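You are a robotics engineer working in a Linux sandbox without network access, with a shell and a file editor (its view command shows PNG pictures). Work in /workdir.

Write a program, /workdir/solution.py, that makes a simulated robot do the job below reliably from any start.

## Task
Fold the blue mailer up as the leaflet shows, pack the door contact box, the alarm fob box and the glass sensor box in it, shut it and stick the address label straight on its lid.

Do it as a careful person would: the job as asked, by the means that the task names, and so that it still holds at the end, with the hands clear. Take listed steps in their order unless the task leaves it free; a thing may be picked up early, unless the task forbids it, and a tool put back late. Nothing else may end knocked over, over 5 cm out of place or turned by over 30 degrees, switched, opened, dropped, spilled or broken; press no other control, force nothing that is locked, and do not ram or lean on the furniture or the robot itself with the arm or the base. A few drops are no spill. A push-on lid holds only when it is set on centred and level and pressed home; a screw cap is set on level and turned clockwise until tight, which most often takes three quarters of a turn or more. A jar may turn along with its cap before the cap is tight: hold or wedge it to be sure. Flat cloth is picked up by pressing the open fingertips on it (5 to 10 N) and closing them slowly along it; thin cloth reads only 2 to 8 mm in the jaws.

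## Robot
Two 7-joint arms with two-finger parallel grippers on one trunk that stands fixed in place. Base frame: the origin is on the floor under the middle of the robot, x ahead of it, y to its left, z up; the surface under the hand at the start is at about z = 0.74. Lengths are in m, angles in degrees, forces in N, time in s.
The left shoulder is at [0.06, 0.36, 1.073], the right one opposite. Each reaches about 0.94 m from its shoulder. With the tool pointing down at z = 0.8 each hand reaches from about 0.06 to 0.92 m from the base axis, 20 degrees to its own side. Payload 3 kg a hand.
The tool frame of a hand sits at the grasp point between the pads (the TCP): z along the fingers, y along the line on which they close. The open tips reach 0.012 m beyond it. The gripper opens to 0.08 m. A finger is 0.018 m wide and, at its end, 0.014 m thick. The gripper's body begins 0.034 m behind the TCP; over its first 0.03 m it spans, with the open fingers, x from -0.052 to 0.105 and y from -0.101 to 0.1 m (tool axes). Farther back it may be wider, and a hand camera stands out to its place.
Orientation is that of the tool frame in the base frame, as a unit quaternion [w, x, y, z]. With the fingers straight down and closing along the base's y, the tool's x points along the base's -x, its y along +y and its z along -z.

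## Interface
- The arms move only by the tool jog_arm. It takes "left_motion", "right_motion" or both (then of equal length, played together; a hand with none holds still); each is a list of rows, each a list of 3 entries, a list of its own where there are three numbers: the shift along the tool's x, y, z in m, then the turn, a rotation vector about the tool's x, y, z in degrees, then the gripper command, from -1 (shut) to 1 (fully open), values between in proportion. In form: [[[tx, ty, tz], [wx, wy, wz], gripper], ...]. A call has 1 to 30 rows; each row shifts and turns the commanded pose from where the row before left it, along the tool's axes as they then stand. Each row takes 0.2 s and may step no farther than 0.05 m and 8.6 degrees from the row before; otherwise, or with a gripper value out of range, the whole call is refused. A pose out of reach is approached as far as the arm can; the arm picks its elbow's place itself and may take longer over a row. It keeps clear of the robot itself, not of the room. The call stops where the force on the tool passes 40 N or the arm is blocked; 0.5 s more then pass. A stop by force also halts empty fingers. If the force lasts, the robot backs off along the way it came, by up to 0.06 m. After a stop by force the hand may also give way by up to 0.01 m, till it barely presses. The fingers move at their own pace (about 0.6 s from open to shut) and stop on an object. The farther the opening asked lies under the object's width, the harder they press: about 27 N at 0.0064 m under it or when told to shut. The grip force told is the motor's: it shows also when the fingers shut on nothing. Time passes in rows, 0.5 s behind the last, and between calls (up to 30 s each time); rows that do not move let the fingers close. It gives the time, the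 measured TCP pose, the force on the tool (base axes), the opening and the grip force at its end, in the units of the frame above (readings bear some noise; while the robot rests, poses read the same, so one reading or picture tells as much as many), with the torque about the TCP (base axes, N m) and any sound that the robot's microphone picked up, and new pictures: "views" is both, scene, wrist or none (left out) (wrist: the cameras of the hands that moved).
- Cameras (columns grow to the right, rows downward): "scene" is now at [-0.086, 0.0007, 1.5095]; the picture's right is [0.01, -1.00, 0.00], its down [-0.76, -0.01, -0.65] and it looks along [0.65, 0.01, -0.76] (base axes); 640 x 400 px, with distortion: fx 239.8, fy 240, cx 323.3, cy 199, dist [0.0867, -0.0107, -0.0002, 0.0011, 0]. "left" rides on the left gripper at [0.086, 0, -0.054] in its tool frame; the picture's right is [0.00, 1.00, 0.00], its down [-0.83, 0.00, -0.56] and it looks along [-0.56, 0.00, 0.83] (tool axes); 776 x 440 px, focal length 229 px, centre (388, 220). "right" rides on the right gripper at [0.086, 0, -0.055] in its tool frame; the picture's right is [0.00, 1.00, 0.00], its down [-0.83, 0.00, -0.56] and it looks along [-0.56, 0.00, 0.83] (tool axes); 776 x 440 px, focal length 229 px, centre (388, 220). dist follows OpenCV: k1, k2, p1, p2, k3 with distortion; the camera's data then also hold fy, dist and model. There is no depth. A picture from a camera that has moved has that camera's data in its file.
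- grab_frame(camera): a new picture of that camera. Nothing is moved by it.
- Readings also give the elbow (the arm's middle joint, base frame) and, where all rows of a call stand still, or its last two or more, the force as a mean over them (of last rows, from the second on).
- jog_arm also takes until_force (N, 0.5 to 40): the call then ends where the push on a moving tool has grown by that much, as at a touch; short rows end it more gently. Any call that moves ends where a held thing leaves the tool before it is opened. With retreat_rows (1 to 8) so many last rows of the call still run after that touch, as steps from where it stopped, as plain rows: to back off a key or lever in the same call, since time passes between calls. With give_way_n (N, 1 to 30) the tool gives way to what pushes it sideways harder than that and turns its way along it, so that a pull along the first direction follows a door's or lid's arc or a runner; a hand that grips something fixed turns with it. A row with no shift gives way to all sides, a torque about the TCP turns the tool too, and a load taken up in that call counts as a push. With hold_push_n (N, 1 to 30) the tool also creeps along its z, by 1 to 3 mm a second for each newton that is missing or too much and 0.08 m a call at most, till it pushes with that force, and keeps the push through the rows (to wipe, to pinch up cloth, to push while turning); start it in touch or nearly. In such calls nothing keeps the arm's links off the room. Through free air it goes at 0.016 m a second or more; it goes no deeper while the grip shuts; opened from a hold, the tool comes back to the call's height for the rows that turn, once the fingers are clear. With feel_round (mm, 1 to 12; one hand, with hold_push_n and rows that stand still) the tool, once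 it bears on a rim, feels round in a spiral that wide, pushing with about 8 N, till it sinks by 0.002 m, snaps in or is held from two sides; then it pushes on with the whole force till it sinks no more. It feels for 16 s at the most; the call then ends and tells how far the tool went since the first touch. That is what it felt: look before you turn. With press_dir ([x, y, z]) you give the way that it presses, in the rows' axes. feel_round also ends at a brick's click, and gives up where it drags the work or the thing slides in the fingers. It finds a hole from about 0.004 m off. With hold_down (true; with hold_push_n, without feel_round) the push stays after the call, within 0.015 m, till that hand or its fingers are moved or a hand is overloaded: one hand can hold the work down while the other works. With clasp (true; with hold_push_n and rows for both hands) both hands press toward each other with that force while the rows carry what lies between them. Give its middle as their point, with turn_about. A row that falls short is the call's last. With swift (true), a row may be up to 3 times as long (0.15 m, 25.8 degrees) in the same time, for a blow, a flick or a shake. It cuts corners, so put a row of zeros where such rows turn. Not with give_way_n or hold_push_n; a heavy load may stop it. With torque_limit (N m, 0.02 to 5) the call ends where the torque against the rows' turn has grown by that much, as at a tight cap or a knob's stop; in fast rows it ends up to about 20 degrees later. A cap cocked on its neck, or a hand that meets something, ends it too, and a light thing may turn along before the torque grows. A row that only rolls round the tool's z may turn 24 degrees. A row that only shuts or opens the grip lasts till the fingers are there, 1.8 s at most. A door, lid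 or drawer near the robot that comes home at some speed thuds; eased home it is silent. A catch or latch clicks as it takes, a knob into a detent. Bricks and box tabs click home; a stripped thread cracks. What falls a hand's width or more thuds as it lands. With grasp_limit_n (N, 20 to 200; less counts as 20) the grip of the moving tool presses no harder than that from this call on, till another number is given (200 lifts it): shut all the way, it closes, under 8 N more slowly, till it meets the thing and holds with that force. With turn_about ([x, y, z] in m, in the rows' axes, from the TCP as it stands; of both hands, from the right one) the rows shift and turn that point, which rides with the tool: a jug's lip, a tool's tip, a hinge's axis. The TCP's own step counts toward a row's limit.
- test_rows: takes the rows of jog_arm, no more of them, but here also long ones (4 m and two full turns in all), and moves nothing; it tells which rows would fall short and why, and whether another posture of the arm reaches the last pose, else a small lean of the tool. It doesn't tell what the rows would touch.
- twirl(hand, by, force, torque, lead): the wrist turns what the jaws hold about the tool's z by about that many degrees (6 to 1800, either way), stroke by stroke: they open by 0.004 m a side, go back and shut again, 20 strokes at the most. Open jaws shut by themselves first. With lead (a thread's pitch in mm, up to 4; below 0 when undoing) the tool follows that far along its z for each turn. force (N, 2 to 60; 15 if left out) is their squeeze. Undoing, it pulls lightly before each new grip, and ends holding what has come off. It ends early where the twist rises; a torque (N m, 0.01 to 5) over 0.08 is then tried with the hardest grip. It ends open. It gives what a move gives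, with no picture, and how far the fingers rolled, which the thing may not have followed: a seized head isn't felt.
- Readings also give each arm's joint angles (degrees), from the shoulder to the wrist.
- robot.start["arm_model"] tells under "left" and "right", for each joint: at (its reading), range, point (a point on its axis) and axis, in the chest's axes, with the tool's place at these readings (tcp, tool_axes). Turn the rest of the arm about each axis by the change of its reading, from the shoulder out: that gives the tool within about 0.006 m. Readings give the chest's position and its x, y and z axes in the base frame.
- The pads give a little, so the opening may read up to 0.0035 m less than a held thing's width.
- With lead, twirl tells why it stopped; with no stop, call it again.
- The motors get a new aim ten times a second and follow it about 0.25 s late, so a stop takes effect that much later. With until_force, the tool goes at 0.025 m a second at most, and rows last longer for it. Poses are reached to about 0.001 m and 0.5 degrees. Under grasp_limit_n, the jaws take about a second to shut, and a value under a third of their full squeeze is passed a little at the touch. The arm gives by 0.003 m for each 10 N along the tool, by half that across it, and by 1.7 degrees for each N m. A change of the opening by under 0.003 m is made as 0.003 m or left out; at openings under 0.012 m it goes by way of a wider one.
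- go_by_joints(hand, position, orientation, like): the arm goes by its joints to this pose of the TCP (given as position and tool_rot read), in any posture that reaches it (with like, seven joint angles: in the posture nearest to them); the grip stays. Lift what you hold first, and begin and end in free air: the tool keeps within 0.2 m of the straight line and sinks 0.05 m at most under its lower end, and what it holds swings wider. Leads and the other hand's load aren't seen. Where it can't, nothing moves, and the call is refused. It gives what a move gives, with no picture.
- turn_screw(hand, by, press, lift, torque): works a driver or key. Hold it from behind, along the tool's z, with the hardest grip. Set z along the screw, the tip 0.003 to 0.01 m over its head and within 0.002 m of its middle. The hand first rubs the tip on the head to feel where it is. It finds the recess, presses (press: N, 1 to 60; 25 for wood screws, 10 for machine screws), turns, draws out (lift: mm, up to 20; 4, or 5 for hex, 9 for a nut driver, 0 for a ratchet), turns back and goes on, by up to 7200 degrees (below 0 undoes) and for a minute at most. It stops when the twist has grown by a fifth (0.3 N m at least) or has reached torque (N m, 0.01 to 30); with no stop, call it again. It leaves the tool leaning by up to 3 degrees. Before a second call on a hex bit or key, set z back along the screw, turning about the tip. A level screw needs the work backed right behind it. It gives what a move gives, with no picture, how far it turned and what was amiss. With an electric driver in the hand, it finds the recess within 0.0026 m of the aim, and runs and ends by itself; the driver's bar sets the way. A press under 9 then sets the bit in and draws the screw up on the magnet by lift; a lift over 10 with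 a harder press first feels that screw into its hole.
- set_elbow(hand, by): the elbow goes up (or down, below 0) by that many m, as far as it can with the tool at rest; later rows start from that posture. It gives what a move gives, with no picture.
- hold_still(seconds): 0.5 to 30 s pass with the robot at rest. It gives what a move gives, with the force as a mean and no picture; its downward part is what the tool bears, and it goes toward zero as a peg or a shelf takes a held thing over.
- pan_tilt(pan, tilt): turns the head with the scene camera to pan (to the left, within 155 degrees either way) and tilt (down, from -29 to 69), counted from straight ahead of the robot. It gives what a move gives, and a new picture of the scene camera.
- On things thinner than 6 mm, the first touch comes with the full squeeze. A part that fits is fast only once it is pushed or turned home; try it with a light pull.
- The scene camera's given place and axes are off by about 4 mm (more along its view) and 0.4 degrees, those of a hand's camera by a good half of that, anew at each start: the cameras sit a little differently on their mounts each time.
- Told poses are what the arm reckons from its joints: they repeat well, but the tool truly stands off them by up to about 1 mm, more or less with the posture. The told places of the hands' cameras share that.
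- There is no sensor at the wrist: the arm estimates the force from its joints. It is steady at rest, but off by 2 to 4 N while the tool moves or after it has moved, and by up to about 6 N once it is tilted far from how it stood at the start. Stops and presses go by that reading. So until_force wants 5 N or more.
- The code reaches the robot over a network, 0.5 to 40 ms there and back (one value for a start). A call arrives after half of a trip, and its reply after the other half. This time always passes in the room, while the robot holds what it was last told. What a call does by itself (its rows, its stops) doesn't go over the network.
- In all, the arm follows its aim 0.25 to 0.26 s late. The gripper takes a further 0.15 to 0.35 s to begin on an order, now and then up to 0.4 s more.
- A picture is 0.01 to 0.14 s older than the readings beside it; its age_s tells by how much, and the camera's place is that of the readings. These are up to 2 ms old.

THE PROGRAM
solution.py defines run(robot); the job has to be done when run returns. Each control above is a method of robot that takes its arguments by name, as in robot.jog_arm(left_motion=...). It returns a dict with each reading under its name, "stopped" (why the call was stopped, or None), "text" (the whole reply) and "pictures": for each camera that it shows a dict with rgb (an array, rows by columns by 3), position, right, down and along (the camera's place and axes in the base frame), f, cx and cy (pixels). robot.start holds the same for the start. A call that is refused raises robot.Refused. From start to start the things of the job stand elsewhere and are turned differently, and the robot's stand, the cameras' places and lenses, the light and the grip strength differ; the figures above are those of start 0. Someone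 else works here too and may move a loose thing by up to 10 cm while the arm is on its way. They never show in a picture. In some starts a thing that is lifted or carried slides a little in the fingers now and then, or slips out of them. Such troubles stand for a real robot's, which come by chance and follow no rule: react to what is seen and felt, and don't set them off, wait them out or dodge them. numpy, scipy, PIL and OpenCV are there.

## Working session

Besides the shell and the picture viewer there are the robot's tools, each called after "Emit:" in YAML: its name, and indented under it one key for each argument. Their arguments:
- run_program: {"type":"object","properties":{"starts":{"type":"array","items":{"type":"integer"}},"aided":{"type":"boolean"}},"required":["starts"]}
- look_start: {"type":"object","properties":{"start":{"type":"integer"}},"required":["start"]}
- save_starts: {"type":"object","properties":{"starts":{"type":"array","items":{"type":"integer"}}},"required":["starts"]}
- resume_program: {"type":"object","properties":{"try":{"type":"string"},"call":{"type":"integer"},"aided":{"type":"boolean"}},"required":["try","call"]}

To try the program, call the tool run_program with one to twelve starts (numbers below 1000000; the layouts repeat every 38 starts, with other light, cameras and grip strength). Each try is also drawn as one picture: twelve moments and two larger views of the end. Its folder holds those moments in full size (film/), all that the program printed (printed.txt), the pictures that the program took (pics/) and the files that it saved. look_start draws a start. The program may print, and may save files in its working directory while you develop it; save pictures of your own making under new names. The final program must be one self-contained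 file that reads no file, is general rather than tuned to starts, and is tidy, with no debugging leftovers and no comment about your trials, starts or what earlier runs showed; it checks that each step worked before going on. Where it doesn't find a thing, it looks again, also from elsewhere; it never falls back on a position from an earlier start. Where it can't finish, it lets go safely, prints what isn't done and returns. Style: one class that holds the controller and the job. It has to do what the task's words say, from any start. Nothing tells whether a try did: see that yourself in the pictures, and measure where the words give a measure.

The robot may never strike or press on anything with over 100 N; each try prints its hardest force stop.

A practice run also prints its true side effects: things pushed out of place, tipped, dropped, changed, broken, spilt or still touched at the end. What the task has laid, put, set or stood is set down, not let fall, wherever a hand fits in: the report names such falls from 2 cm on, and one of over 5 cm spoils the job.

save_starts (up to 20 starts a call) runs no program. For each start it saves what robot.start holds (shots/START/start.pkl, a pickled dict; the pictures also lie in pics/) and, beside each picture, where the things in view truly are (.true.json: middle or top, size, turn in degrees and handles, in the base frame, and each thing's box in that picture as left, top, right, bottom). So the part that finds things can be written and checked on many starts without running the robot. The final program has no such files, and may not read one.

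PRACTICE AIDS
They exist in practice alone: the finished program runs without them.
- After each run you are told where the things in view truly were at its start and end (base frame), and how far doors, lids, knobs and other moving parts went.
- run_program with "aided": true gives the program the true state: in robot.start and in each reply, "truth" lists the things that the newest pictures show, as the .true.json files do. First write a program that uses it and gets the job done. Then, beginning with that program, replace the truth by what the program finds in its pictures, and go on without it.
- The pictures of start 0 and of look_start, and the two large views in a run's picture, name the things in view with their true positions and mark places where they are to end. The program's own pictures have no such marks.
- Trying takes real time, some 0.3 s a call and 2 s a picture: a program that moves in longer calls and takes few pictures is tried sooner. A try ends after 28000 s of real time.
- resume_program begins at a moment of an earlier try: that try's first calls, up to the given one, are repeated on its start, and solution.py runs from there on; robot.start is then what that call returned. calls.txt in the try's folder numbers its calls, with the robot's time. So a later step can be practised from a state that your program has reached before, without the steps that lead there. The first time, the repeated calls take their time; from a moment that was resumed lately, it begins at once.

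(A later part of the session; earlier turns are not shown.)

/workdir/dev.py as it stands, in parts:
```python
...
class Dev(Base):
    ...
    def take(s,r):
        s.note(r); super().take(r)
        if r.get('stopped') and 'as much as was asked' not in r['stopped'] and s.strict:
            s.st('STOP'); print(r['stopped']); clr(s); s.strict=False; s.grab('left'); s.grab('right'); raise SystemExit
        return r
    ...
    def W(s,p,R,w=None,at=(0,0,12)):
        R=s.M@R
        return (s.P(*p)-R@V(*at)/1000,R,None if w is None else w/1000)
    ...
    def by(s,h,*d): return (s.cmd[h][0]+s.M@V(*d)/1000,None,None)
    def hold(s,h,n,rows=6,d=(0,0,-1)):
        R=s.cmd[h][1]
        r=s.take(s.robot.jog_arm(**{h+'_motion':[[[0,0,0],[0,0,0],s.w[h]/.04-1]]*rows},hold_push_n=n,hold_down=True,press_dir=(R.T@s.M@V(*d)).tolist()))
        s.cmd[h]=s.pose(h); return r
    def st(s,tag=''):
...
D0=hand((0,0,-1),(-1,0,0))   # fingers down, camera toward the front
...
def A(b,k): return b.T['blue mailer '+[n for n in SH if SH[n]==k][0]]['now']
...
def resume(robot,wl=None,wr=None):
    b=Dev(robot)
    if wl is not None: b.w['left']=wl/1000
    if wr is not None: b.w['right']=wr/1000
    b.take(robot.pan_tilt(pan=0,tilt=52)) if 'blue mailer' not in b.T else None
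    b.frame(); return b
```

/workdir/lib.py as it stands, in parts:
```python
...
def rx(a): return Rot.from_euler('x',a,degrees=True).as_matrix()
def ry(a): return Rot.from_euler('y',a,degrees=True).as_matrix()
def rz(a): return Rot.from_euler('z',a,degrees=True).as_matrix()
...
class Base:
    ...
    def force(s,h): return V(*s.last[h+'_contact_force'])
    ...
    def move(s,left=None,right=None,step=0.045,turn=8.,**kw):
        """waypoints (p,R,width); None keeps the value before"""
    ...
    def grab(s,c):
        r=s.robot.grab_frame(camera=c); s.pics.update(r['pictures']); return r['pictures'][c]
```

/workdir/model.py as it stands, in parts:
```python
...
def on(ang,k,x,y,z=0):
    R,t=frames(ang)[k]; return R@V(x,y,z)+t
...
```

Emit:
resume_program:
  try: "runs/016_start12"
  call: 12
  aided: true

```text
start 12: the program ran to its end; ended at 68 s after 15 calls; force stops 0; side effects: post box is still touched; post box front is still touched; picture: runs/017_start12/film.png
truly, at the start (base frame, m): blue mailer middle [0.468, -0.073, 0.741], turned -90.0 degrees; door contact box middle [0.514, 0.309, 0.753], turned 4.0 degrees; blue mailer inside top [0.472, -0.073, 0.743], turned -90.0 degrees; alarm fob box middle [0.505, 0.387, 0.752], turned 7.0 degrees; glass sensor box middle [0.496, 0.464, 0.753], turned 10.0 degrees; address label middle [0.395, -0.405, 0.815], turned -70.0 degrees; blue mailer back wall middle [0.563, -0.074, 0.741], turned to -0.0 degrees (shut 90.0, open 0.0); blue mailer right back ear middle [0.561, -0.19, 0.741], turned to 0.0 degrees (shut 90.0, open 0.0); blue mailer right outer wall middle [0.468, -0.202, 0.741], turned to -0.0 degrees (shut 90.0, open 0.0); blue mailer lid middle [0.656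, -0.074, 0.741], turned to -0.0 degrees (shut 90.0, open 0.0); blue mailer right lid wing middle [0.655, -0.182, 0.741], turned to 0.0 degrees (shut 90.0, open 0.0); blue mailer right wall top middle [0.468, -0.241, 0.741], turned to 0.0 degrees (shut 90.0, open 0.0); yellow pick tray middle [0.505, 0.387, 0.746], turned 7.0 degrees; blue mailer left back ear middle [0.562, 0.043, 0.741], turned to 0.0 degrees (shut 90.0, open 0.0); blue mailer right inner wall middle [0.467, -0.28, 0.741], turned to 0.0 degrees (shut 90.0, open 0.0); blue mailer front wall middle [0.374, -0.073, 0.741], turned to 0.0 degrees (shut 90.0, open 0.0)
truly, at the end (base frame, m): blue mailer middle [0.474, -0.074, 0.741], turned -90.0 degrees; door contact box middle [0.514, 0.309, 0.753], turned 4.0 degrees; blue mailer inside top [0.478, -0.074, 0.743], turned -90.0 degrees; alarm fob box middle [0.505, 0.387, 0.752], turned 7.0 degrees; glass sensor box middle [0.496, 0.464, 0.753], turned 10.0 degrees; address label middle [0.395, -0.405, 0.815], turned -70.0 degrees; blue mailer front wall middle [0.405, -0.075, 0.775], turned to 74.8 degrees (shut 90.0, open 0.0); blue mailer back wall middle [0.568, -0.074, 0.741], turned to 0.0 degrees (shut 90.0, open 0.0); blue mailer right front ear middle [0.406, -0.191, 0.774], turned to -1.1 degrees (shut 90.0, open 0.0); blue mailer left back ear middle [0.566, 0.043, 0.742], turned to 0.0 degrees (shut 90.0, open 0.0); blue mailer left outer wall middle [0.473, 0.055, 0.742], turned to 0.0 degrees (shut 90.0, open 0.0); blue mailer right outer wall middle [0.474, -0.203, 0.742], turned to 0.0 degrees (shut 90.0, open 0.0); blue mailer left front ear middle [0.404, 0.041, 0.774], turned to -1.1 degrees (shut 90.0, open 0.0); blue mailer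 right back ear middle [0.567, -0.19, 0.742], turned to 0.0 degrees (shut 90.0, open 0.0); blue mailer lid middle [0.661, -0.073, 0.741], turned to -0.0 degrees (shut 90.0, open 0.0); blue mailer left wall top middle [0.472, 0.093, 0.742], turned to -0.0 degrees (shut 90.0, open 0.0)
truly, parts that move: blue mailer back wall turns from 90 (shut) to 0 (open) degrees: -0 at the start, -0 to 0.1 on the way, 0 at the end; blue mailer right back ear turns from 90 (shut) to 0 (open) degrees: 0 at the start, 0 to 0 on the way, 0 at the end; blue mailer right outer wall turns from 90 (shut) to 0 (open) degrees: -0 at the start, -0 to -0 on the way, 0 at the end; blue mailer lid turns from 90 (shut) to 0 (open) degrees: -0 at the start, -0 to -0 on the way, -0 at the end; blue mailer right lid wing turns from 90 (shut) to 0 (open) degrees: 0 at the start, 0 to 0 on the way, 0 at the end; blue mailer right wall top turns from 90 (shut) to 0 (open) degrees: 0 at the start, 0 to 0 on the way, -0 at the end; blue mailer left back ear turns from 90 (shut) to 0 (open) degrees: 0 at the start, 0 to 0 on the way, 0 at the end; blue mailer right inner wall turns from 90 (shut) to 0 (open) degrees: 0 at the start, 0 to 0 on the way, 0 at the end
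55.4 [-4.7  0.9 -1.6]   back 25 31.8
68.4 [-4.4  0.7  0.6]   back 25 32.0
84.7 [-3.5  0.7 -1.2]   back 25 40.1
98.6 [-4.3 -0.3  0.1]   back 35 47.9
114.0 [-3.5 -0.6  0.3]   back 50 56.0
130.4 [-3.8 -0.3  3. ]   back 65 65.2
139.3 [-8.  -0.9 11.8]   back 75 74.9
     ~ l.tip+/tab 3, l.tip+/0 0, l.tip-/tab 3, l.tip-/0 0, r.tip+/F 0, r.tip-/F 0
```

```bash
cd /workdir; cat > solution.py <<'E'
import sys; sys.path.insert(0,'/workdir')
from dev import *
@main
def run(robot):
    b=resume(robot,0,0); W=b.W; X=30
    R=D0@rz(180)
    H=ry(-25)@rz(-90)@D0
    b.move(left=[b.by('left',0,0,60),W((-170,40,80),H),W((-170,40,13),H)]); b.move(left=W((-170,40,6),H),step=.0015); b.hold('left',12); b.st()
    def at(t,r=55): return W(model.on({'F':t},'F',X,-59-r,0),rx(min(55,max(35,t-30)) if t<110 else 55-(t-110)*.6)@R,0,(9,0,12))
    def go(a,c): b.move(right=[at(x) for x in np.linspace(a,c,int(abs(a-c)/4)+2)[1:]])
    go(70,125)
    for t in range(128,160,3):
        go(t-3,t); f=b.M.T@b.force('right'); print(t,A(b,'F'),f,b.T['blue mailer']['tilt'])
        if np.linalg.norm(f)>14: break
    b.grab('left')
    go(t,50); print('rest',A(b,'F'))
    go(50,130); b.take(robot.hold_still(seconds=30)); print(A(b,'F'),b.force('right')); go(130,50); print('rest after 30 s',A(b,'F'))
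    for i in range(3):
        go(50,130); print(A(b,'F'),b.force('right')); go(130,50); print('rest rep',A(b,'F'))
    b.take(robot.hold_still(seconds=30)); print('later',A(b,'F'))
    # unfold
    b.move(right=[W((X,-130,100),D0),W((X,-50,100),D0)])
    for t in (45,20,3):
        b.move(right=[W(model.on({'F':a},'F',X,-59-50,3),D0,0,(9,0,12)) for a in np.linspace(80,t,20)]); a=A(b,'F')
        b.move(right=[W(model.on({'F':a},'F',X,-59-50,3),D0,0,(9,0,12)) for a in np.linspace(t,80,20)]); print('unfold to',a,'rest',A(b,'F'))
E
```

```text
(no output)
```

Emit:
resume_program:
  try: "runs/016_start12"
  call: 16
  aided: true

```text
start 12: the program ran to its end; ended at 41 s after 3 calls; force stops 1, the hardest at 71 N; side effects: post box front is still touched; post box left inner is still touched; picture: runs/018_start12/film.png
truly, at the start (base frame, m): blue mailer middle [0.468, -0.073, 0.741], turned -90.0 degrees; door contact box middle [0.514, 0.309, 0.753], turned 4.0 degrees; blue mailer inside top [0.472, -0.073, 0.743], turned -90.0 degrees; alarm fob box middle [0.505, 0.387, 0.752], turned 7.0 degrees; glass sensor box middle [0.496, 0.464, 0.753], turned 10.0 degrees; address label middle [0.395, -0.405, 0.815], turned -70.0 degrees; blue mailer back wall middle [0.563, -0.074, 0.741], turned to -0.0 degrees (shut 90.0, open 0.0); blue mailer right back ear middle [0.561, -0.19, 0.741], turned to 0.0 degrees (shut 90.0, open 0.0); blue mailer right outer wall middle [0.468, -0.202, 0.741], turned to -0.0 degrees (shut 90.0, open 0.0); blue mailer lid middle [0.656, -0.074, 0.741], turned to -0.0 degrees (shut 90.0, open 0.0); blue mailer right lid wing middle [0.655, -0.182, 0.741], turned to 0.0 degrees (shut 90.0, open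 0.0); blue mailer right wall top middle [0.468, -0.241, 0.741], turned to 0.0 degrees (shut 90.0, open 0.0); yellow pick tray middle [0.505, 0.387, 0.746], turned 7.0 degrees; blue mailer left back ear middle [0.562, 0.043, 0.741], turned to 0.0 degrees (shut 90.0, open 0.0); blue mailer right inner wall middle [0.467, -0.28, 0.741], turned to 0.0 degrees (shut 90.0, open 0.0); blue mailer front wall middle [0.374, -0.073, 0.741], turned to 0.0 degrees (shut 90.0, open 0.0)
truly, at the end (base frame, m): blue mailer middle [0.517, -0.073, 0.746], turned -88.0 degrees; door contact box middle [0.514, 0.309, 0.753], turned 4.0 degrees; blue mailer inside top [0.521, -0.073, 0.747], turned -88.0 degrees; alarm fob box middle [0.505, 0.387, 0.752], turned 7.0 degrees; glass sensor box middle [0.496, 0.464, 0.753], turned 10.0 degrees; address label middle [0.395, -0.405, 0.815], turned -70.0 degrees; blue mailer left wall top middle [0.51, 0.094, 0.742], turned to 0.8 degrees (shut 90.0, open 0.0); blue mailer left inner wall middle [0.508, 0.133, 0.742], turned to 0.8 degrees (shut 90.0, open 0.0); blue mailer left outer wall middle [0.511, 0.056, 0.743], turned to -0.3 degrees (shut 90.0, open 0.0); blue mailer front wall middle [0.439, -0.076, 0.775], turned to 58.2 degrees (shut 90.0, open 0.0); blue mailer right front ear middle [0.445, -0.192, 0.777], turned to 0.0 degrees (shut 90.0, open 0.0); blue mailer left front ear middle [0.435, 0.04, 0.772], turned to -0.0 degrees (shut 90.0, open 0.0); blue mailer left back ear middle [0.605, 0.047, 0.743], turned to 0.0 degrees (shut 90.0, open 0.0); blue mailer right outer wall middle [0.522, -0.202, 0.748], turned to -0.6 degrees (shut 90.0, open 0.0); blue mailer right wall top middle [0.524, -0.241, 0.748], turned to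 0.1 degrees (shut 90.0, open 0.0); blue mailer right inner wall middle [0.526, -0.279, 0.749], turned to 0.1 degrees (shut 90.0, open 0.0)
truly, parts that move: blue mailer back wall turns from 90 (shut) to 0 (open) degrees: -0 at the start, -0 to 0.1 on the way, 0 at the end; blue mailer right back ear turns from 90 (shut) to 0 (open) degrees: 0 at the start, 0 to 0 on the way, 0 at the end; blue mailer right outer wall turns from 90 (shut) to 0 (open) degrees: -0 at the start, -0.6 to -0 on the way, -0.6 at the end; blue mailer lid turns from 90 (shut) to 0 (open) degrees: -0 at the start, -0 to -0 on the way, -0 at the end; blue mailer right lid wing turns from 90 (shut) to 0 (open) degrees: 0 at the start, 0 to 0 on the way, 0 at the end; blue mailer right wall top turns from 90 (shut) to 0 (open) degrees: 0 at the start, 0 to 0.1 on the way, 0.1 at the end; blue mailer left back ear turns from 90 (shut) to 0 (open) degrees: 0 at the start, 0 to 0 on the way, 0 at the end; blue mailer right inner wall turns from 90 (shut) to 0 (open) degrees: 0 at the start, 0 to 0.1 on the way, 0.1 at the end
STOP c1 [F59] M[ 0 43 6] -88/1 l[-170.6 34.9 7.1] f[ 0 -1 4] w9 r[ 46.5 -51. 47. ] f[ 0 1 -3] w0 in row 18 (left hand): the force on the tool passed its limit 
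stopped in row 18 (left hand): the force on the tool passed its limit at 71 N (the readings are from after the stop); the commanded pose is now the measured one
     ~ l.tip+/Li 1, l.tip-/Li 1, r.tip+/F -2, r.tip-/F -2
```

```bash
cd /workdir; ls; ls runs | tail -30; cat lib.py; cat dev.py
```

```text
__pycache__
dev.py
geo.py
lib.py
m0.png
m1.png
meas.py
model.py
mont.py
ortho.py
pics
runs
shots
solution.py
start0
summ.py
002_start1
004_start0
005_start12
006_start12
007_start12
008_start12
009_start12
010_start12
011_start12
012_start12
013_start12
014_start12
015_start12
016_start12
017_start12
018_start12
import numpy as np, cv2
from scipy.spatial.transform import Rotation as Rot
np.set_printoptions(precision=4,suppress=True,linewidth=150)
DOWN=np.diag([-1.,1.,-1.])
def rx(a): return Rot.from_euler('x',a,degrees=True).as_matrix()
def ry(a): return Rot.from_euler('y',a,degrees=True).as_matrix()
def rz(a): return Rot.from_euler('z',a,degrees=True).as_matrix()
def V(*a): return np.array(a,float)
def qm(q): return Rot.from_quat([q[1],q[2],q[3],q[0]]).as_matrix()
def mq(R):
    q=Rot.from_matrix(R).as_quat(); return [float(q[3]),float(q[0]),float(q[1]),float(q[2])]
HANDS=('left','right')
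class Base:
    def __init__(s,robot):
        s.robot=robot; s.last=dict(robot.start); s.pics=dict(robot.start.get('pictures') or {})
        s.w={h:s.last[h+'_width'] for h in HANDS}
        s.n=0; s.cmd={h:s.pose(h) for h in HANDS}
    def pose(s,h): return V(*s.last[h+'_position']),qm(s.last[h+'_tool_rot'])
    def force(s,h): return V(*s.last[h+'_contact_force'])
    def take(s,r):
        s.last.update(r); s.n+=1
        s.pics.update(r.get('pictures') or {})
        return r
    def move(s,left=None,right=None,step=0.045,turn=8.,**kw):
        """waypoints (p,R,width); None keeps the value before"""
        ways={h:(w if isinstance(w,list) else [w]) for h,w in (('left',left),('right',right)) if w is not None}
        cur={h:(*s.cmd[h],s.w[h]) for h in ways}
        pts={h:[] for h in ways}
        for i in range(max(len(w) for w in ways.values())):
            nxt={}; n=1
            for h,w in ways.items():
                t=w[min(i,len(w)-1)]; t=tuple(t)+(None,)*(3-len(t))
                nxt[h]=tuple(c if x is None else x for c,x in zip(cur[h],t))
                n=max(n,int(np.ceil(np.linalg.norm(nxt[h][0]-cur[h][0])/step-1e-6)),int(np.ceil(np.degrees(Rot.from_matrix(cur[h][1].T@nxt[h][1]).magnitude())/turn-1e-6)))
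            for h in ways:
                p0,R0,w0=cur[h];p1,R1,w1=nxt[h]; rv=Rot.from_matrix(R0.T@R1).as_rotvec()
                for k in range(1,n+1):
                    pts[h].append((p0+(p1-p0)*k/n,R0@Rot.from_rotvec(rv*k/n).as_matrix(),w0+(w1-w0)*k/n))
            cur=nxt
        N=len(next(iter(pts.values()))); views=kw.pop('views',None)
        ref={h:s.cmd[h] for h in ways}
        for a in range(0,N,30):
            args=dict(kw)
            for h in ways:
                p,R=ref[h]; rows=[]
                for p1,R1,w1 in pts[h][a:a+30]:
                    rows.append([(R.T@(p1-p)).tolist(),Rot.from_matrix(R.T@R1).as_rotvec(degrees=True).tolist(),float(np.clip(w1/0.04-1,-1,1))])
                    p,R=p1,R1; s.w[h]=w1
                ref[h]=(p,R); args[h+'_motion']=rows
            if views and a+30>=N: args['views']=views
            r=s.take(s.robot.jog_arm(**args))
            for h in ways: s.cmd[h]=s.pose(h) if r['stopped'] else ref[h]
            if r['stopped']: break
        return r
    def grab(s,c):
        r=s.robot.grab_frame(camera=c); s.pics.update(r['pictures']); return r['pictures'][c]
from lib import *
SH={'front wall':'F','back wall':'B','lid':'L','tuck flap':'T','right outer wall':'Ro','right wall top':'Rt','right inner wall':'Ri','left outer wall':'Lo','left wall top':'Lt','left inner wall':'Li','right front ear':'Rf','right back ear':'Rb','left front ear':'Lf','left back ear':'Lb','right lid wing':'Rw','left lid wing':'Lw'}
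def hand(z,y):
    z=V(*z);z/=np.linalg.norm(z);y=V(*y);y-=z*(y@z);y/=np.linalg.norm(y)
    return np.stack([np.cross(y,z),y,z],1)
TIP=0.012
class Dev(Base):
    """mailer frame in mm: X right, Y back, Z up"""
    def __init__(s,robot):
        super().__init__(robot); s.T={}; s.strict=True; s.note(robot.start)
    def note(s,r):
        s.seen=set()
        for t in r.get('truth') or []: s.T[t['name']]=t; s.seen.add(t['name'])
    def take(s,r):
        s.note(r); super().take(r)
        if r.get('stopped') and 'as much as was asked' not in r['stopped'] and s.strict:
            s.st('STOP'); print(r['stopped']); clr(s); s.strict=False; s.grab('left'); s.grab('right'); raise SystemExit
        return r
    def frame(s):
        m=s.T['blue mailer']; s.o=V(*m['centre'][:2],0.74); s.M=rz(m['yaw'])
    def P(s,x,y,z): return s.o+s.M@V(x,y,z)/1000
    def loc(s,p): return s.M.T@(V(*p)-s.o)*1000
    def W(s,p,R,w=None,at=(0,0,12)):
        R=s.M@R
        return (s.P(*p)-R@V(*at)/1000,R,None if w is None else w/1000)
    def tip(s,h,at=(0,0,12)):
        p,R=s.pose(h); return s.loc(p+R@V(*at)/1000)
    def by(s,h,*d): return (s.cmd[h][0]+s.M@V(*d)/1000,None,None)
    def hold(s,h,n,rows=6,d=(0,0,-1)):
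        R=s.cmd[h][1]
        r=s.take(s.robot.jog_arm(**{h+'_motion':[[[0,0,0],[0,0,0],s.w[h]/.04-1]]*rows},hold_push_n=n,hold_down=True,press_dir=(R.T@s.M@V(*d)).tolist()))
        s.cmd[h]=s.pose(h); return r
    def st(s,tag=''):
        a=' '.join('%s%.0f'%(SH[n[12:]],s.T[n]['now']) for n in sorted(s.seen,key=lambda n:list(SH).index(n[12:]) if n[12:] in SH else 0) if n[12:] in SH and abs(s.T[n]['now'])>=1)
        m=s.T.get('blue mailer')
        o=f"{tag:8s} c{s.n} [{a}] M{np.round(s.loc(m['centre'])).astype(int)} {m['yaw']:.0f}/{m['tilt']}"+('' if 'blue mailer' in s.seen else '?')
        for h in HANDS:
            p,R=s.pose(h); o+=f" {h[0]}{np.round(s.loc(p+R[:,2]*TIP),1)} f{np.round(s.M.T@s.force(h)).astype(int)} w{s.last[h+'_width']*1000:.0f}"
        o=' '.join(o.split())
        snd=[l for l in s.last['text'].split('\n') if 'sound' in l or 'heard' in l]
        print(o,(s.last['stopped'] or '')[8:70],*snd)
D0=hand((0,0,-1),(-1,0,0))   # fingers down, camera toward the front
def push(b,h,n,d,rows):
    R=b.cmd[h][1]; g=b.w[h]/.04-1
    r=b.take(b.robot.jog_arm(**{h+'_motion':[[(R.T@b.M@V(*x)/1000).tolist(),[0,0,0],g] for x in rows]},hold_push_n=n,press_dir=(R.T@b.M@V(*d)).tolist()))
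    b.cmd[h]=b.pose(h); return r
def A(b,k): return b.T['blue mailer '+[n for n in SH if SH[n]==k][0]]['now']
cosd=lambda a:np.cos(np.radians(a))
sind=lambda a:np.sin(np.radians(a))
import model
def angles(b): return {SH[n[12:]]:t['now'] for n,t in b.T.items() if n[12:] in SH}
def clr(b,lim=3):
    m=b.T['blue mailer']; o=V(*m['centre'][:2],.74); M=rz(m['yaw'])
    print('     ~',model.clear({h[0]:(M.T@(b.pose(h)[0]-o)*1000,M.T@b.pose(h)[1],b.last[h+'_width']*1000) for h in HANDS},angles(b),lim))
def rows_of(b,h,ways):
    p,R=b.cmd[h]; out=[]
    for p1,R1,w in ways:
        out.append([(R.T@(p1-p)).tolist(),Rot.from_matrix(R.T@R1).as_rotvec(degrees=True).tolist(),w/.04-1]); p,R=p1,R1
    return out

def main(f):
    def run(robot):
        try: f(robot)
        except SystemExit: pass
    return run
def resume(robot,wl=None,wr=None):
    b=Dev(robot)
    if wl is not None: b.w['left']=wl/1000
    if wr is not None: b.w['right']=wr/1000
    b.take(robot.pan_tilt(pan=0,tilt=52)) if 'blue mailer' not in b.T else None
    b.frame(); return b
```

```bash
cd /workdir; cat model.py; cat solution.py; cat mont.py; cat geo.py
```

```text
from lib import *
def sym(h): return h+[(-x,y) for x,y in h[::-1]]
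def mir(p): return [(-x,y) for x,y in p[::-1]]
EAR=[(90,62),(141,62.5),(145,66),(145,112),(120,126),(90,128)]
RIGHT={'o':[(93.2,-60),(164.3,-60),(164.3,60),(93.2,60)],'t':[(164.3,-56),(171.1,-56),(171.1,56),(164.3,56)],
 'i':[(171.1,-56),(241,-53),(241,53),(171.1,56)],'b':EAR,'f':[(x,-y) for x,y in EAR[::-1]],
 'w':[(82,134),(95,136),(108,142),(120,151),(132,164),(144.5,182),(144.5,217),(82,239)]}
PAN={'0':(None,None,None,sym([(93.2,-59),(93.2,59)])),
 'F':('0',(0,-59),(-1,0),sym([(0,-118),(7.5,-121),(11,-129),(90,-129),(90,-59)])[:-1]),
 'B':('0',(0,59),(1,0),sym([(90,59),(90,130)])),
 'L':('B',(0,130),(1,0),sym([(82.5,130),(82.5,245)])),
 'T':('L',(0,244.6),(1,0),sym([(77.5,244.6),(77.5,292),(75,301),(68,308),(58,310.5)]))}
for S,s in (('R',1),('L',-1)):
    for k,par,x in (('o','0',93.2),('t',S+'o',164.3),('i',S+'t',171.1),('f','F',89.9),('b','B',89.9),('w','L',82)):
        PAN[S+k]=(par,(s*x,0),(0,-s),RIGHT[k] if s>0 else mir(RIGHT[k]))
def frames(ang):
    """flat (x,y,z) -> folded, mm"""
    T={'0':(np.eye(3),np.zeros(3))}
    for k,(par,piv,ax,_) in PAN.items():
        if par is None: continue
        R=Rot.from_rotvec(V(*ax,0)*ang.get(k,0),degrees=True).as_matrix(); c=V(*piv,1.5)
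        Rp,tp=T[par]; T[k]=(Rp@R,Rp@(c-R@c)+tp)
    return T
def on(ang,k,x,y,z=0):
    R,t=frames(ang)[k]; return R@V(x,y,z)+t
def _fill(poly,st=3):
    P=np.array(poly,np.float32); lo,hi=P.min(0),P.max(0)
    G=[(x,y) for x in np.arange(lo[0],hi[0],st) for y in np.arange(lo[1],hi[1],st) if cv2.pointPolygonTest(P,(float(x),float(y)),False)>0]
    for a,b in zip(P,np.roll(P,-1,0)):
        G+=list(np.linspace(a,b,int(np.linalg.norm(b-a)/2)+2))
    return np.c_[np.array(G),np.full(len(G),1.5)]
FILL={k:_fill(v[3]) for k,v in PAN.items()}
def parts(w):
    h=w/2; c,s=np.cos(np.radians(34)),np.sin(np.radians(34))
    P={'body':((0,0,-66),(28,101,31),np.eye(3)),'rear':((-42,0,-68),(14,21,18),np.eye(3)),'cam':((95,0,-68),(21,21,12),ry(-34)),
       'arm':((55,0,-86),(32,10,5),ry(-20)),'wrist':((0,0,-180),(46,46,75),np.eye(3))}
    for n,g in (('+',1),('-',-1)):
        P['tip'+n]=((0,g*(h+7),2.5),(9,7,9.5),np.eye(3)); P['fin'+n]=((0,g*(h+15),-16),(10,4,11),rx(g*30)); P['root'+n]=((0,g*(h+17),-30),(10.5,8,6),np.eye(3))
    return P
def _surf(c,e,R):
    G=np.stack(np.meshgrid(*[np.linspace(-1,1,max(2,int(x/3))) for x in e]),-1).reshape(-1,3)
    G=G[np.abs(G).max(1)>.999]*e; return G@R.T+c
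def dist(pts,c,e,R):
    q=np.abs((pts-c)@R)-e
    return (np.linalg.norm(np.maximum(q,0),axis=1)+np.minimum(q.max(1),0)).min()
def boxes(tcp,R,w): return {n:(tcp+R@V(*c),V(*e),R@Q) for n,(c,e,Q) in parts(w).items()}
def clear(hands,ang,lim=5):
    """hands: {name:(tcp mm,R,w mm)} in the mailer frame"""
    T=frames(ang); out=[]; B={h:boxes(*v) for h,v in hands.items()}
    for h,bx in B.items():
        for n,b in bx.items():
            z=b[0][2]-np.abs(b[2][2])@b[1]
            if z<lim: out.append(f'{h}.{n}/tab {z:.0f}')
            for k in PAN:
                d=dist(FILL[k]@T[k][0].T+T[k][1],*b)-1.5
                if d<lim: out.append(f'{h}.{n}/{k} {d:.0f}')
    if len(B)==2:
        a,b=B.values(); best=min((dist(_surf(*x),*y),n,m) for n,x in a.items() for m,y in b.items())
        if best[0]<40: out.append('HANDS %.0f %s/%s'%best)
    return ', '.join(out)
import sys; sys.path.insert(0,'/workdir')
from dev import *
@main
def run(robot):
    b=resume(robot,0,0); W=b.W; X=30
    R=D0@rz(180)
    H=ry(-25)@rz(-90)@D0
    b.move(left=[b.by('left',0,0,60),W((-170,40,80),H),W((-170,40,13),H)]); b.move(left=W((-170,40,6),H),step=.0015); b.hold('left',12); b.st()
    def at(t,r=55): return W(model.on({'F':t},'F',X,-59-r,0),rx(min(55,max(35,t-30)) if t<110 else 55-(t-110)*.6)@R,0,(9,0,12))
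    def go(a,c): b.move(right=[at(x) for x in np.linspace(a,c,int(abs(a-c)/4)+2)[1:]])
    go(70,125)
    for t in range(128,160,3):
        go(t-3,t); f=b.M.T@b.force('right'); print(t,A(b,'F'),f,b.T['blue mailer']['tilt'])
        if np.linalg.norm(f)>14: break
    b.grab('left')
    go(t,50); print('rest',A(b,'F'))
    go(50,130); b.take(robot.hold_still(seconds=30)); print(A(b,'F'),b.force('right')); go(130,50); print('rest after 30 s',A(b,'F'))
    for i in range(3):
        go(50,130); print(A(b,'F'),b.force('right')); go(130,50); print('rest rep',A(b,'F'))
    b.take(robot.hold_still(seconds=30)); print('later',A(b,'F'))
    # unfold
    b.move(right=[W((X,-130,100),D0),W((X,-50,100),D0)])
    for t in (45,20,3):
        b.move(right=[W(model.on({'F':a},'F',X,-59-50,3),D0,0,(9,0,12)) for a in np.linspace(80,t,20)]); a=A(b,'F')
        b.move(right=[W(model.on({'F':a},'F',X,-59-50,3),D0,0,(9,0,12)) for a in np.linspace(t,80,20)]); print('unfold to',a,'rest',A(b,'F'))
import sys,glob,numpy as np
from PIL import Image,ImageDraw
# usage: mont.py run cols scale pattern...   (pattern like 002_right or *right)
run,cols,sc=sys.argv[1],int(sys.argv[2]),float(sys.argv[3])
d=sorted(glob.glob(f'runs/{run}*'))[-1]
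fs=[]
for p in sys.argv[4:]:
    sl=None
    if '@' in p: p,sl=p.split('@')
    g=sorted(glob.glob(f'{d}/pics/{p}.png'))
    if sl: g=eval(f'g[{sl}]')
    fs+=g
W,H=int(776*sc),int(440*sc)
o=Image.new('RGB',(W*cols,H*((len(fs)+cols-1)//cols)))
for i,f in enumerate(fs):
    im=Image.open(f).convert('RGB')
    if 'scene' not in f: im=im.rotate(180)
    else: im=im.crop((180,80,480,250))
    im=im.resize((W,H),Image.LANCZOS); ImageDraw.Draw(im).text((3,3),f.split('/')[-1][:-4],fill=(255,255,0))
    o.paste(im,(W*(i%cols),H*(i//cols)))
o.save('m0.png'); print(d,len(fs))
import numpy as np, json, cv2
from PIL import Image
def load(p):
    c=json.load(open(p+'.json')); c['rgb']=np.array(Image.open(p+'.png').convert('RGB')); return c
def ray(c,uv):
    uv=np.atleast_2d(np.array(uv,float))
    K=np.array([[c['f'],0,c['cx']],[0,c.get('fy',c['f']),c['cy']],[0,0,1]])
    n=cv2.undistortPoints(uv.reshape(-1,1,2),K,np.array(c.get('dist',[0]*5),float)).reshape(-1,2)
    return n[:,:1]*np.array(c['right'])+n[:,1:]*np.array(c['down'])+np.array(c['along'])
def hit(c,uv,z):
    d=ray(c,uv); p=np.array(c['position']); return p+d*((z-p[2])/d[:,2:])
def proj(c,P):
    P=np.atleast_2d(P)-np.array(c['position'])
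    R=np.array([c['right'],c['down'],c['along']]); q=P@R.T
    x=q[:,0]/q[:,2]; y=q[:,1]/q[:,2]
    k1,k2,p1,p2,k3=c.get('dist',[0]*5); r=x*x+y*y; s=1+k1*r+k2*r*r+k3*r**3
    xd=x*s+2*p1*x*y+p2*(r+2*x*x); yd=y*s+p1*(r+2*y*y)+2*p2*x*y
    return np.stack([c['f']*xd+c['cx'],c.get('fy',c['f'])*yd+c['cy']],1)
def tri(cs,uvs):
    A=np.zeros((3,3));b=np.zeros(3)
    for c,uv in zip(cs,uvs):
        d=ray(c,uv)[0];d/=np.linalg.norm(d);M=np.eye(3)-np.outer(d,d);A+=M;b+=M@np.array(c['position'])
    return np.linalg.solve(A,b)
```

View /workdir/start0/pics/000_scene.png

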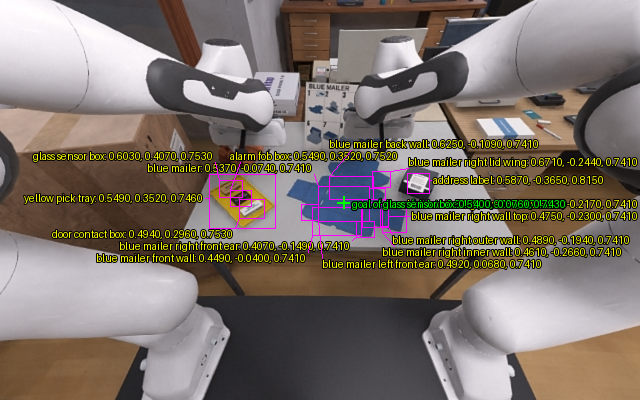

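```bash
cd /workdir; cat runs/016_start12/calls.txt | cut -c1-200; ls runs/016_start12 runs/016_start12/*; cat shots/12/pics/*scene*.true.json | head -c 5000; ls pics
```

```text
1 3.0 s jog_arm
2 4.9 s jog_arm
3 6.5 s jog_arm
4 8.2 s jog_arm
5 9.9 s jog_arm
6 16.5 s jog_arm
7 19.0 s jog_arm
8 19.1 s grab_frame
9 19.9 s jog_arm
10 23.0 s jog_arm
11 24.4 s jog_arm
12 26.8 s jog_arm
13 28.6 s jog_arm
14 31.5 s jog_arm
15 33.7 s jog_arm
16 36.6 s jog_arm
17 38.8 s jog_arm
18 41.6 s jog_arm
19 43.8 s jog_arm
runs/016_start12/calls.txt
runs/016_start12/film.png
runs/016_start12/printed.txt
runs/016_start12/solution.py

runs/016_start12:
calls.txt
film
film.png
pics
printed.txt
solution.py

runs/016_start12/film:
00_0s.png
01_3s.png
02_3s.png
03_8s.png
04_16s.png
05_23s.png
06_23s.png
07_29s.png
08_34s.png
09_39s.png
10_39s.png
11_44s.png

runs/016_start12/pics:
000_left.json
000_left.png
000_right.json
000_right.png
000_scene.json
000_scene.png
001_left.json
001_left.png
001_right.json
001_right.png
001_scene.json
001_scene.png
010_left.json
010_left.png
{"time_s": 0.0, "things": [{"name": "blue mailer", "centre": [0.468, -0.073, 0.741], "size": [0.186, 0.118, 0.003], "yaw": -90.0, "tilt": 0, "foot_top_z": [0.74, 0.743], "box": [305, 180, 354, 208]}, {"name": "door contact box", "centre": [0.514, 0.309, 0.753], "size": [0.085, 0.036, 0.018], "yaw": 4.0, "tilt": 0, "foot_top_z": [0.744, 0.762], "box": [223, 178, 236, 199]}, {"name": "blue mailer inside", "top": [0.472, -0.073, 0.743], "size": [0.142, 0.091], "yaw": -90.0}, {"name": "alarm fob box", "centre": [0.505, 0.387, 0.752], "size": [0.07, 0.044, 0.017], "yaw": 7.0, "tilt": 0, "foot_top_z": [0.744, 0.761], "box": [201, 183, 216, 201]}, {"name": "glass sensor box", "centre": [0.496, 0.464, 0.753], "size": [0.075, 0.042,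 0.018], "yaw": 10.0, "tilt": 0, "foot_top_z": [0.744, 0.762], "box": [179, 185, 194, 205]}, {"name": "address label", "centre": [0.395, -0.405, 0.815], "size": [0.06, 0.09, 0.0], "yaw": -70.0, "tilt": 0, "foot_top_z": [0.814, 0.816], "box": [409, 179, 439, 204]}, {"name": "blue mailer back wall", "centre": [0.563, -0.074, 0.741], "moves": "turns", "axis": [0.0, -1.0, 0.0], "pivot": [0.527, -0.074, 0.741], "now": -0.0, "shut_open": [90.0, 0.0], "box": [305, 167, 349, 183]}, {"name": "blue mailer right back ear", "centre": [0.561, -0.19, 0.741], "handles": [[0.557, -0.211, 0.741]], "moves": "turns", "axis": [-1.0, 0.0, 0.0], "pivot": [0.563, -0.164, 0.741], "now": 0.0, "shut_open": [90.0, 0.0], "box": [347, 168, 362, 180]}, {"name": "blue mailer right outer wall", "centre": [0.468, -0.202, 0.741], "moves": "turns", "axis": [-1.0, 0.0, 0.0], "pivot": [0.468, -0.167, 0.741], "now": -0.0, "shut_open": [90.0, 0.0], "box": [350, 179, 373, 204]}, {"name": "blue mailer lid", "centre": [0.656, -0.074, 0.741], "moves": "turns", "axis": [0.0, -1.0, 0.0], "pivot": [0.598, -0.074, 0.741], "now": -0.0, "shut_open": [90.0, 0.0], "box": [305, 148, 344, 169]}, {"name": "blue mailer right lid wing", "centre": [0.655, -0.182, 0.741], "handles": [[0.666, -0.21, 0.741]], "moves": "turns", "axis": [-1.0, 0.0, 0.0], "pivot": [0.654, -0.156, 0.741], "now": 0.0, "shut_open": [90.0, 0.0], "box": [342, 150, 357, 167]}, {"name": "blue mailer right wall top", "centre": [0.468, -0.241, 0.741], "moves": "turns", "axis": [-1.0, 0.0, 0.0], "pivot": [0.468, -0.238, 0.741], "now": 0.0, "shut_open": [90.0, 0.0], "box": [367, 179, 374, 202]}, {"name": "yellow pick tray", "centre": [0.505, 0.387, 0.746], "size": [0.15, 0.25, 0.012], "yaw": 7.0, "tilt": 0, "foot_top_z": [0.74, 0.752], "box": [169, 172, 243, 216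]}, {"name": "blue mailer left back ear", "centre": [0.562, 0.043, 0.741], "handles": [[0.558, 0.063, 0.741]], "moves": "turns", "axis": [1.0, 0.0, 0.0], "pivot": [0.564, 0.016, 0.741], "now": 0.0, "shut_open": [90.0, 0.0], "box": [291, 170, 305, 183]}, {"name": "blue mailer right inner wall", "centre": [0.467, -0.28, 0.741], "handles": [[0.467, -0.307, 0.741]], "moves": "turns", "axis": [-1.0, 0.0, 0.0], "pivot": [0.468, -0.245, 0.741], "now": 0.0, "shut_open": [90.0, 0.0], "box": [369, 179, 392, 202]}, {"name": "blue mailer front wall", "centre": [0.374, -0.073, 0.741], "moves": "turns", "axis": [0.0, 1.0, 0.0], "pivot": [0.409, -0.073, 0.741], "now": 0.0, "shut_open": [90.0, 0.0], "box": [306, 204, 357, 224]}]}
```

```bash
cd /workdir; cat runs/016_start12/solution.py; cat runs/016_start12/printed.txt
```

```text
import sys; sys.path.insert(0,'/workdir')
from dev import *
@main
def run(robot):
    b=Dev(robot); b.frame(); W=b.W
    H=rx(-35)@D0
    R=rz(90)@D0; toe=(0,-14,12); X=50
    b.move(right=W((X,-170,150),R,0),left=W((-150,60,200),H,0),views='both')
    b.move(right=W((X,-135,4),R,0,toe),left=[W((-20,35,100),H,0),W((-20,35,12),H,0)])
    b.move(right=W((X,-133,0),R,0,toe),left=W((-20,35,5),H,0),step=.0015)
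    b.hold('left',25); b.st('hold')
    b.move(right=W((X,-127,0),R,0,toe),step=.001); b.st('edge')
    push(b,'right',11,(0,1,0),[(0,0,0)]*5+[(0,1.5*sind(a),1.5*cosd(a)) for a in np.arange(25)*1.2]); b.st('lift')
    push(b,'right',11,(0,1,0),[(0,1.5*sind(a),1.5*cosd(a)) for a in 30+np.arange(10)*1.2]); b.st('lift'); clr(b)
    b.grab('left')
    b.move(right=[b.by('right',0,-30,0)]); b.st('off')
    t0=A(b,'F')
    if t0<15: return
    R=D0@rz(180)
    def at(t,r=55): return W(model.on({'F':t},'F',X,-59-r,0),rx(min(50,max(35,t-30)))@R,0,(9,0,12))
    b.move(right=[W((X,-175,60),rz(90)@D0),W((X,-175,60),rx(35)@R)]); b.st(); clr(b)
    last=int(t0)
    b.move(right=[W((X,-150,18),rx(35)@R,0,(9,0,12)),at(last-3)]); b.st(); clr(b)
    for t in (60,90,110,125):
        b.move(right=[at(x) for x in range(last+5,t+1,5)]); b.st(str(t)); clr(b)
        last=max(30,t-40)
        b.move(right=[at(x) for x in range(t-5,last-1,-5)]); print('  back',last,A(b,'F'))
hold c4 [] M[1 0 1] -90/0 l[-20.3 35.4 7.8] f[-7 -6 26] w0 r[ 49.8 -146.9 0.2] f[ 0 -1 0] w0 
edge c5 [] M[1 1 1] -90/0 l[-20.1 35.7 7.9] f[-6 -5 24] w0 r[ 50.2 -142.6 0.3] f[-1 -3 0] w0 
lift c6 [F29] M[1 5 1] -90/0 l[-19.6 39.8 8. ] f[-4 1 24] w0 r[ 51.8 -128.4 35. ] f[ 4 -9 1] w0 
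lift c7 [F42] M[1 5 1] -90/0 l[-19.6 39.8 8. ] f[-4 1 24] w0 r[ 51.8 -119. 48.6] f[ 3 -10 3] w0 
     ~ l.tip+/tab 3, l.tip+/0 0, l.tip-/tab 3, l.tip-/0 0, r.tip-/F -2, HANDS 23 cam/body
off c8 [F16] M[1 5 1] -90/0 l[-19.6 39.8 7.9] f[-4 1 24] w0 r[ 50.4 -146.1 48. ] f[0 1 0] w0 
c9 [F16] M[1 5 1] -90/0 l[-19.6 39.8 7.9] f[-4 1 24] w0 r[ 47.5 -172.5 59.2] f[-1 0 1] w0 
     ~ l.tip+/tab 3, l.tip+/0 0, l.tip-/tab 3, l.tip-/0 0
c10 [F20] M[1 5 1] -90/0 l[-19.5 40.1 8. ] f[-4 1 24] w0 r[ 48.1 -117.8 5.9] f[ 1 -4 1] w0 
     ~ l.tip+/tab 3, l.tip+/0 -0, l.tip-/tab 3, l.tip-/0 0, r.tip+/tab 1, r.tip+/F -1, r.fin+/F -2, r.tip-/tab 1, r.tip-/F -1, r.fin-/F -2
60 c11 [F55] M[1 5 2] -90/0 l[-19.5 40.1 7.9] f[-3 0 26] w0 r[ 48.5 -93.6 42.7] f[ 0 -4 -3] w0 
     ~ l.tip+/tab 3, l.tip+/0 -0, l.tip-/tab 3, l.tip-/0 -0, r.tip+/F -1, r.fin+/F 1, r.tip-/F -1, r.fin-/F 1, HANDS 40 cam/cam
  back 30 32.7
90 c13 [F85] M[1 6 1] -90/0 l[-19.5 40.1 7.9] f[-2 0 26] w0 r[ 48.4 -64.8 50.4] f[-2 -4 0] w0 
     ~ l.tip+/tab 3, l.tip+/0 0, l.tip-/tab 3, l.tip-/0 0, r.tip+/F 0, r.tip-/F 0
  back 50 48.4
110 c15 [F105] M[1 6 1] -90/0 l[-19.5 40.1 7.9] f[-2 0 27] w0 r[ 47.9 -46.4 47.3] f[ 0 -3 -1] w0 
     ~ l.tip+/tab 3, l.tip+/0 0, l.tip-/tab 3, l.tip-/0 0, r.tip+/F 0, r.tip-/F 0, HANDS 38 cam/cam
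  back 70 66.5
125 c17 [F120] M[1 6 1] -90/0 l[-19.5 40.1 7.9] f[-2 1 26] w0 r[ 48.3 -33.2 42.1] f[-1 -4 0] w0 
     ~ l.tip+/tab 3, l.tip+/0 0, l.tip-/tab 3, l.tip-/0 0, r.tip+/F 1, r.tip-/F 1, HANDS 33 cam/cam
  back 85 80.5
```

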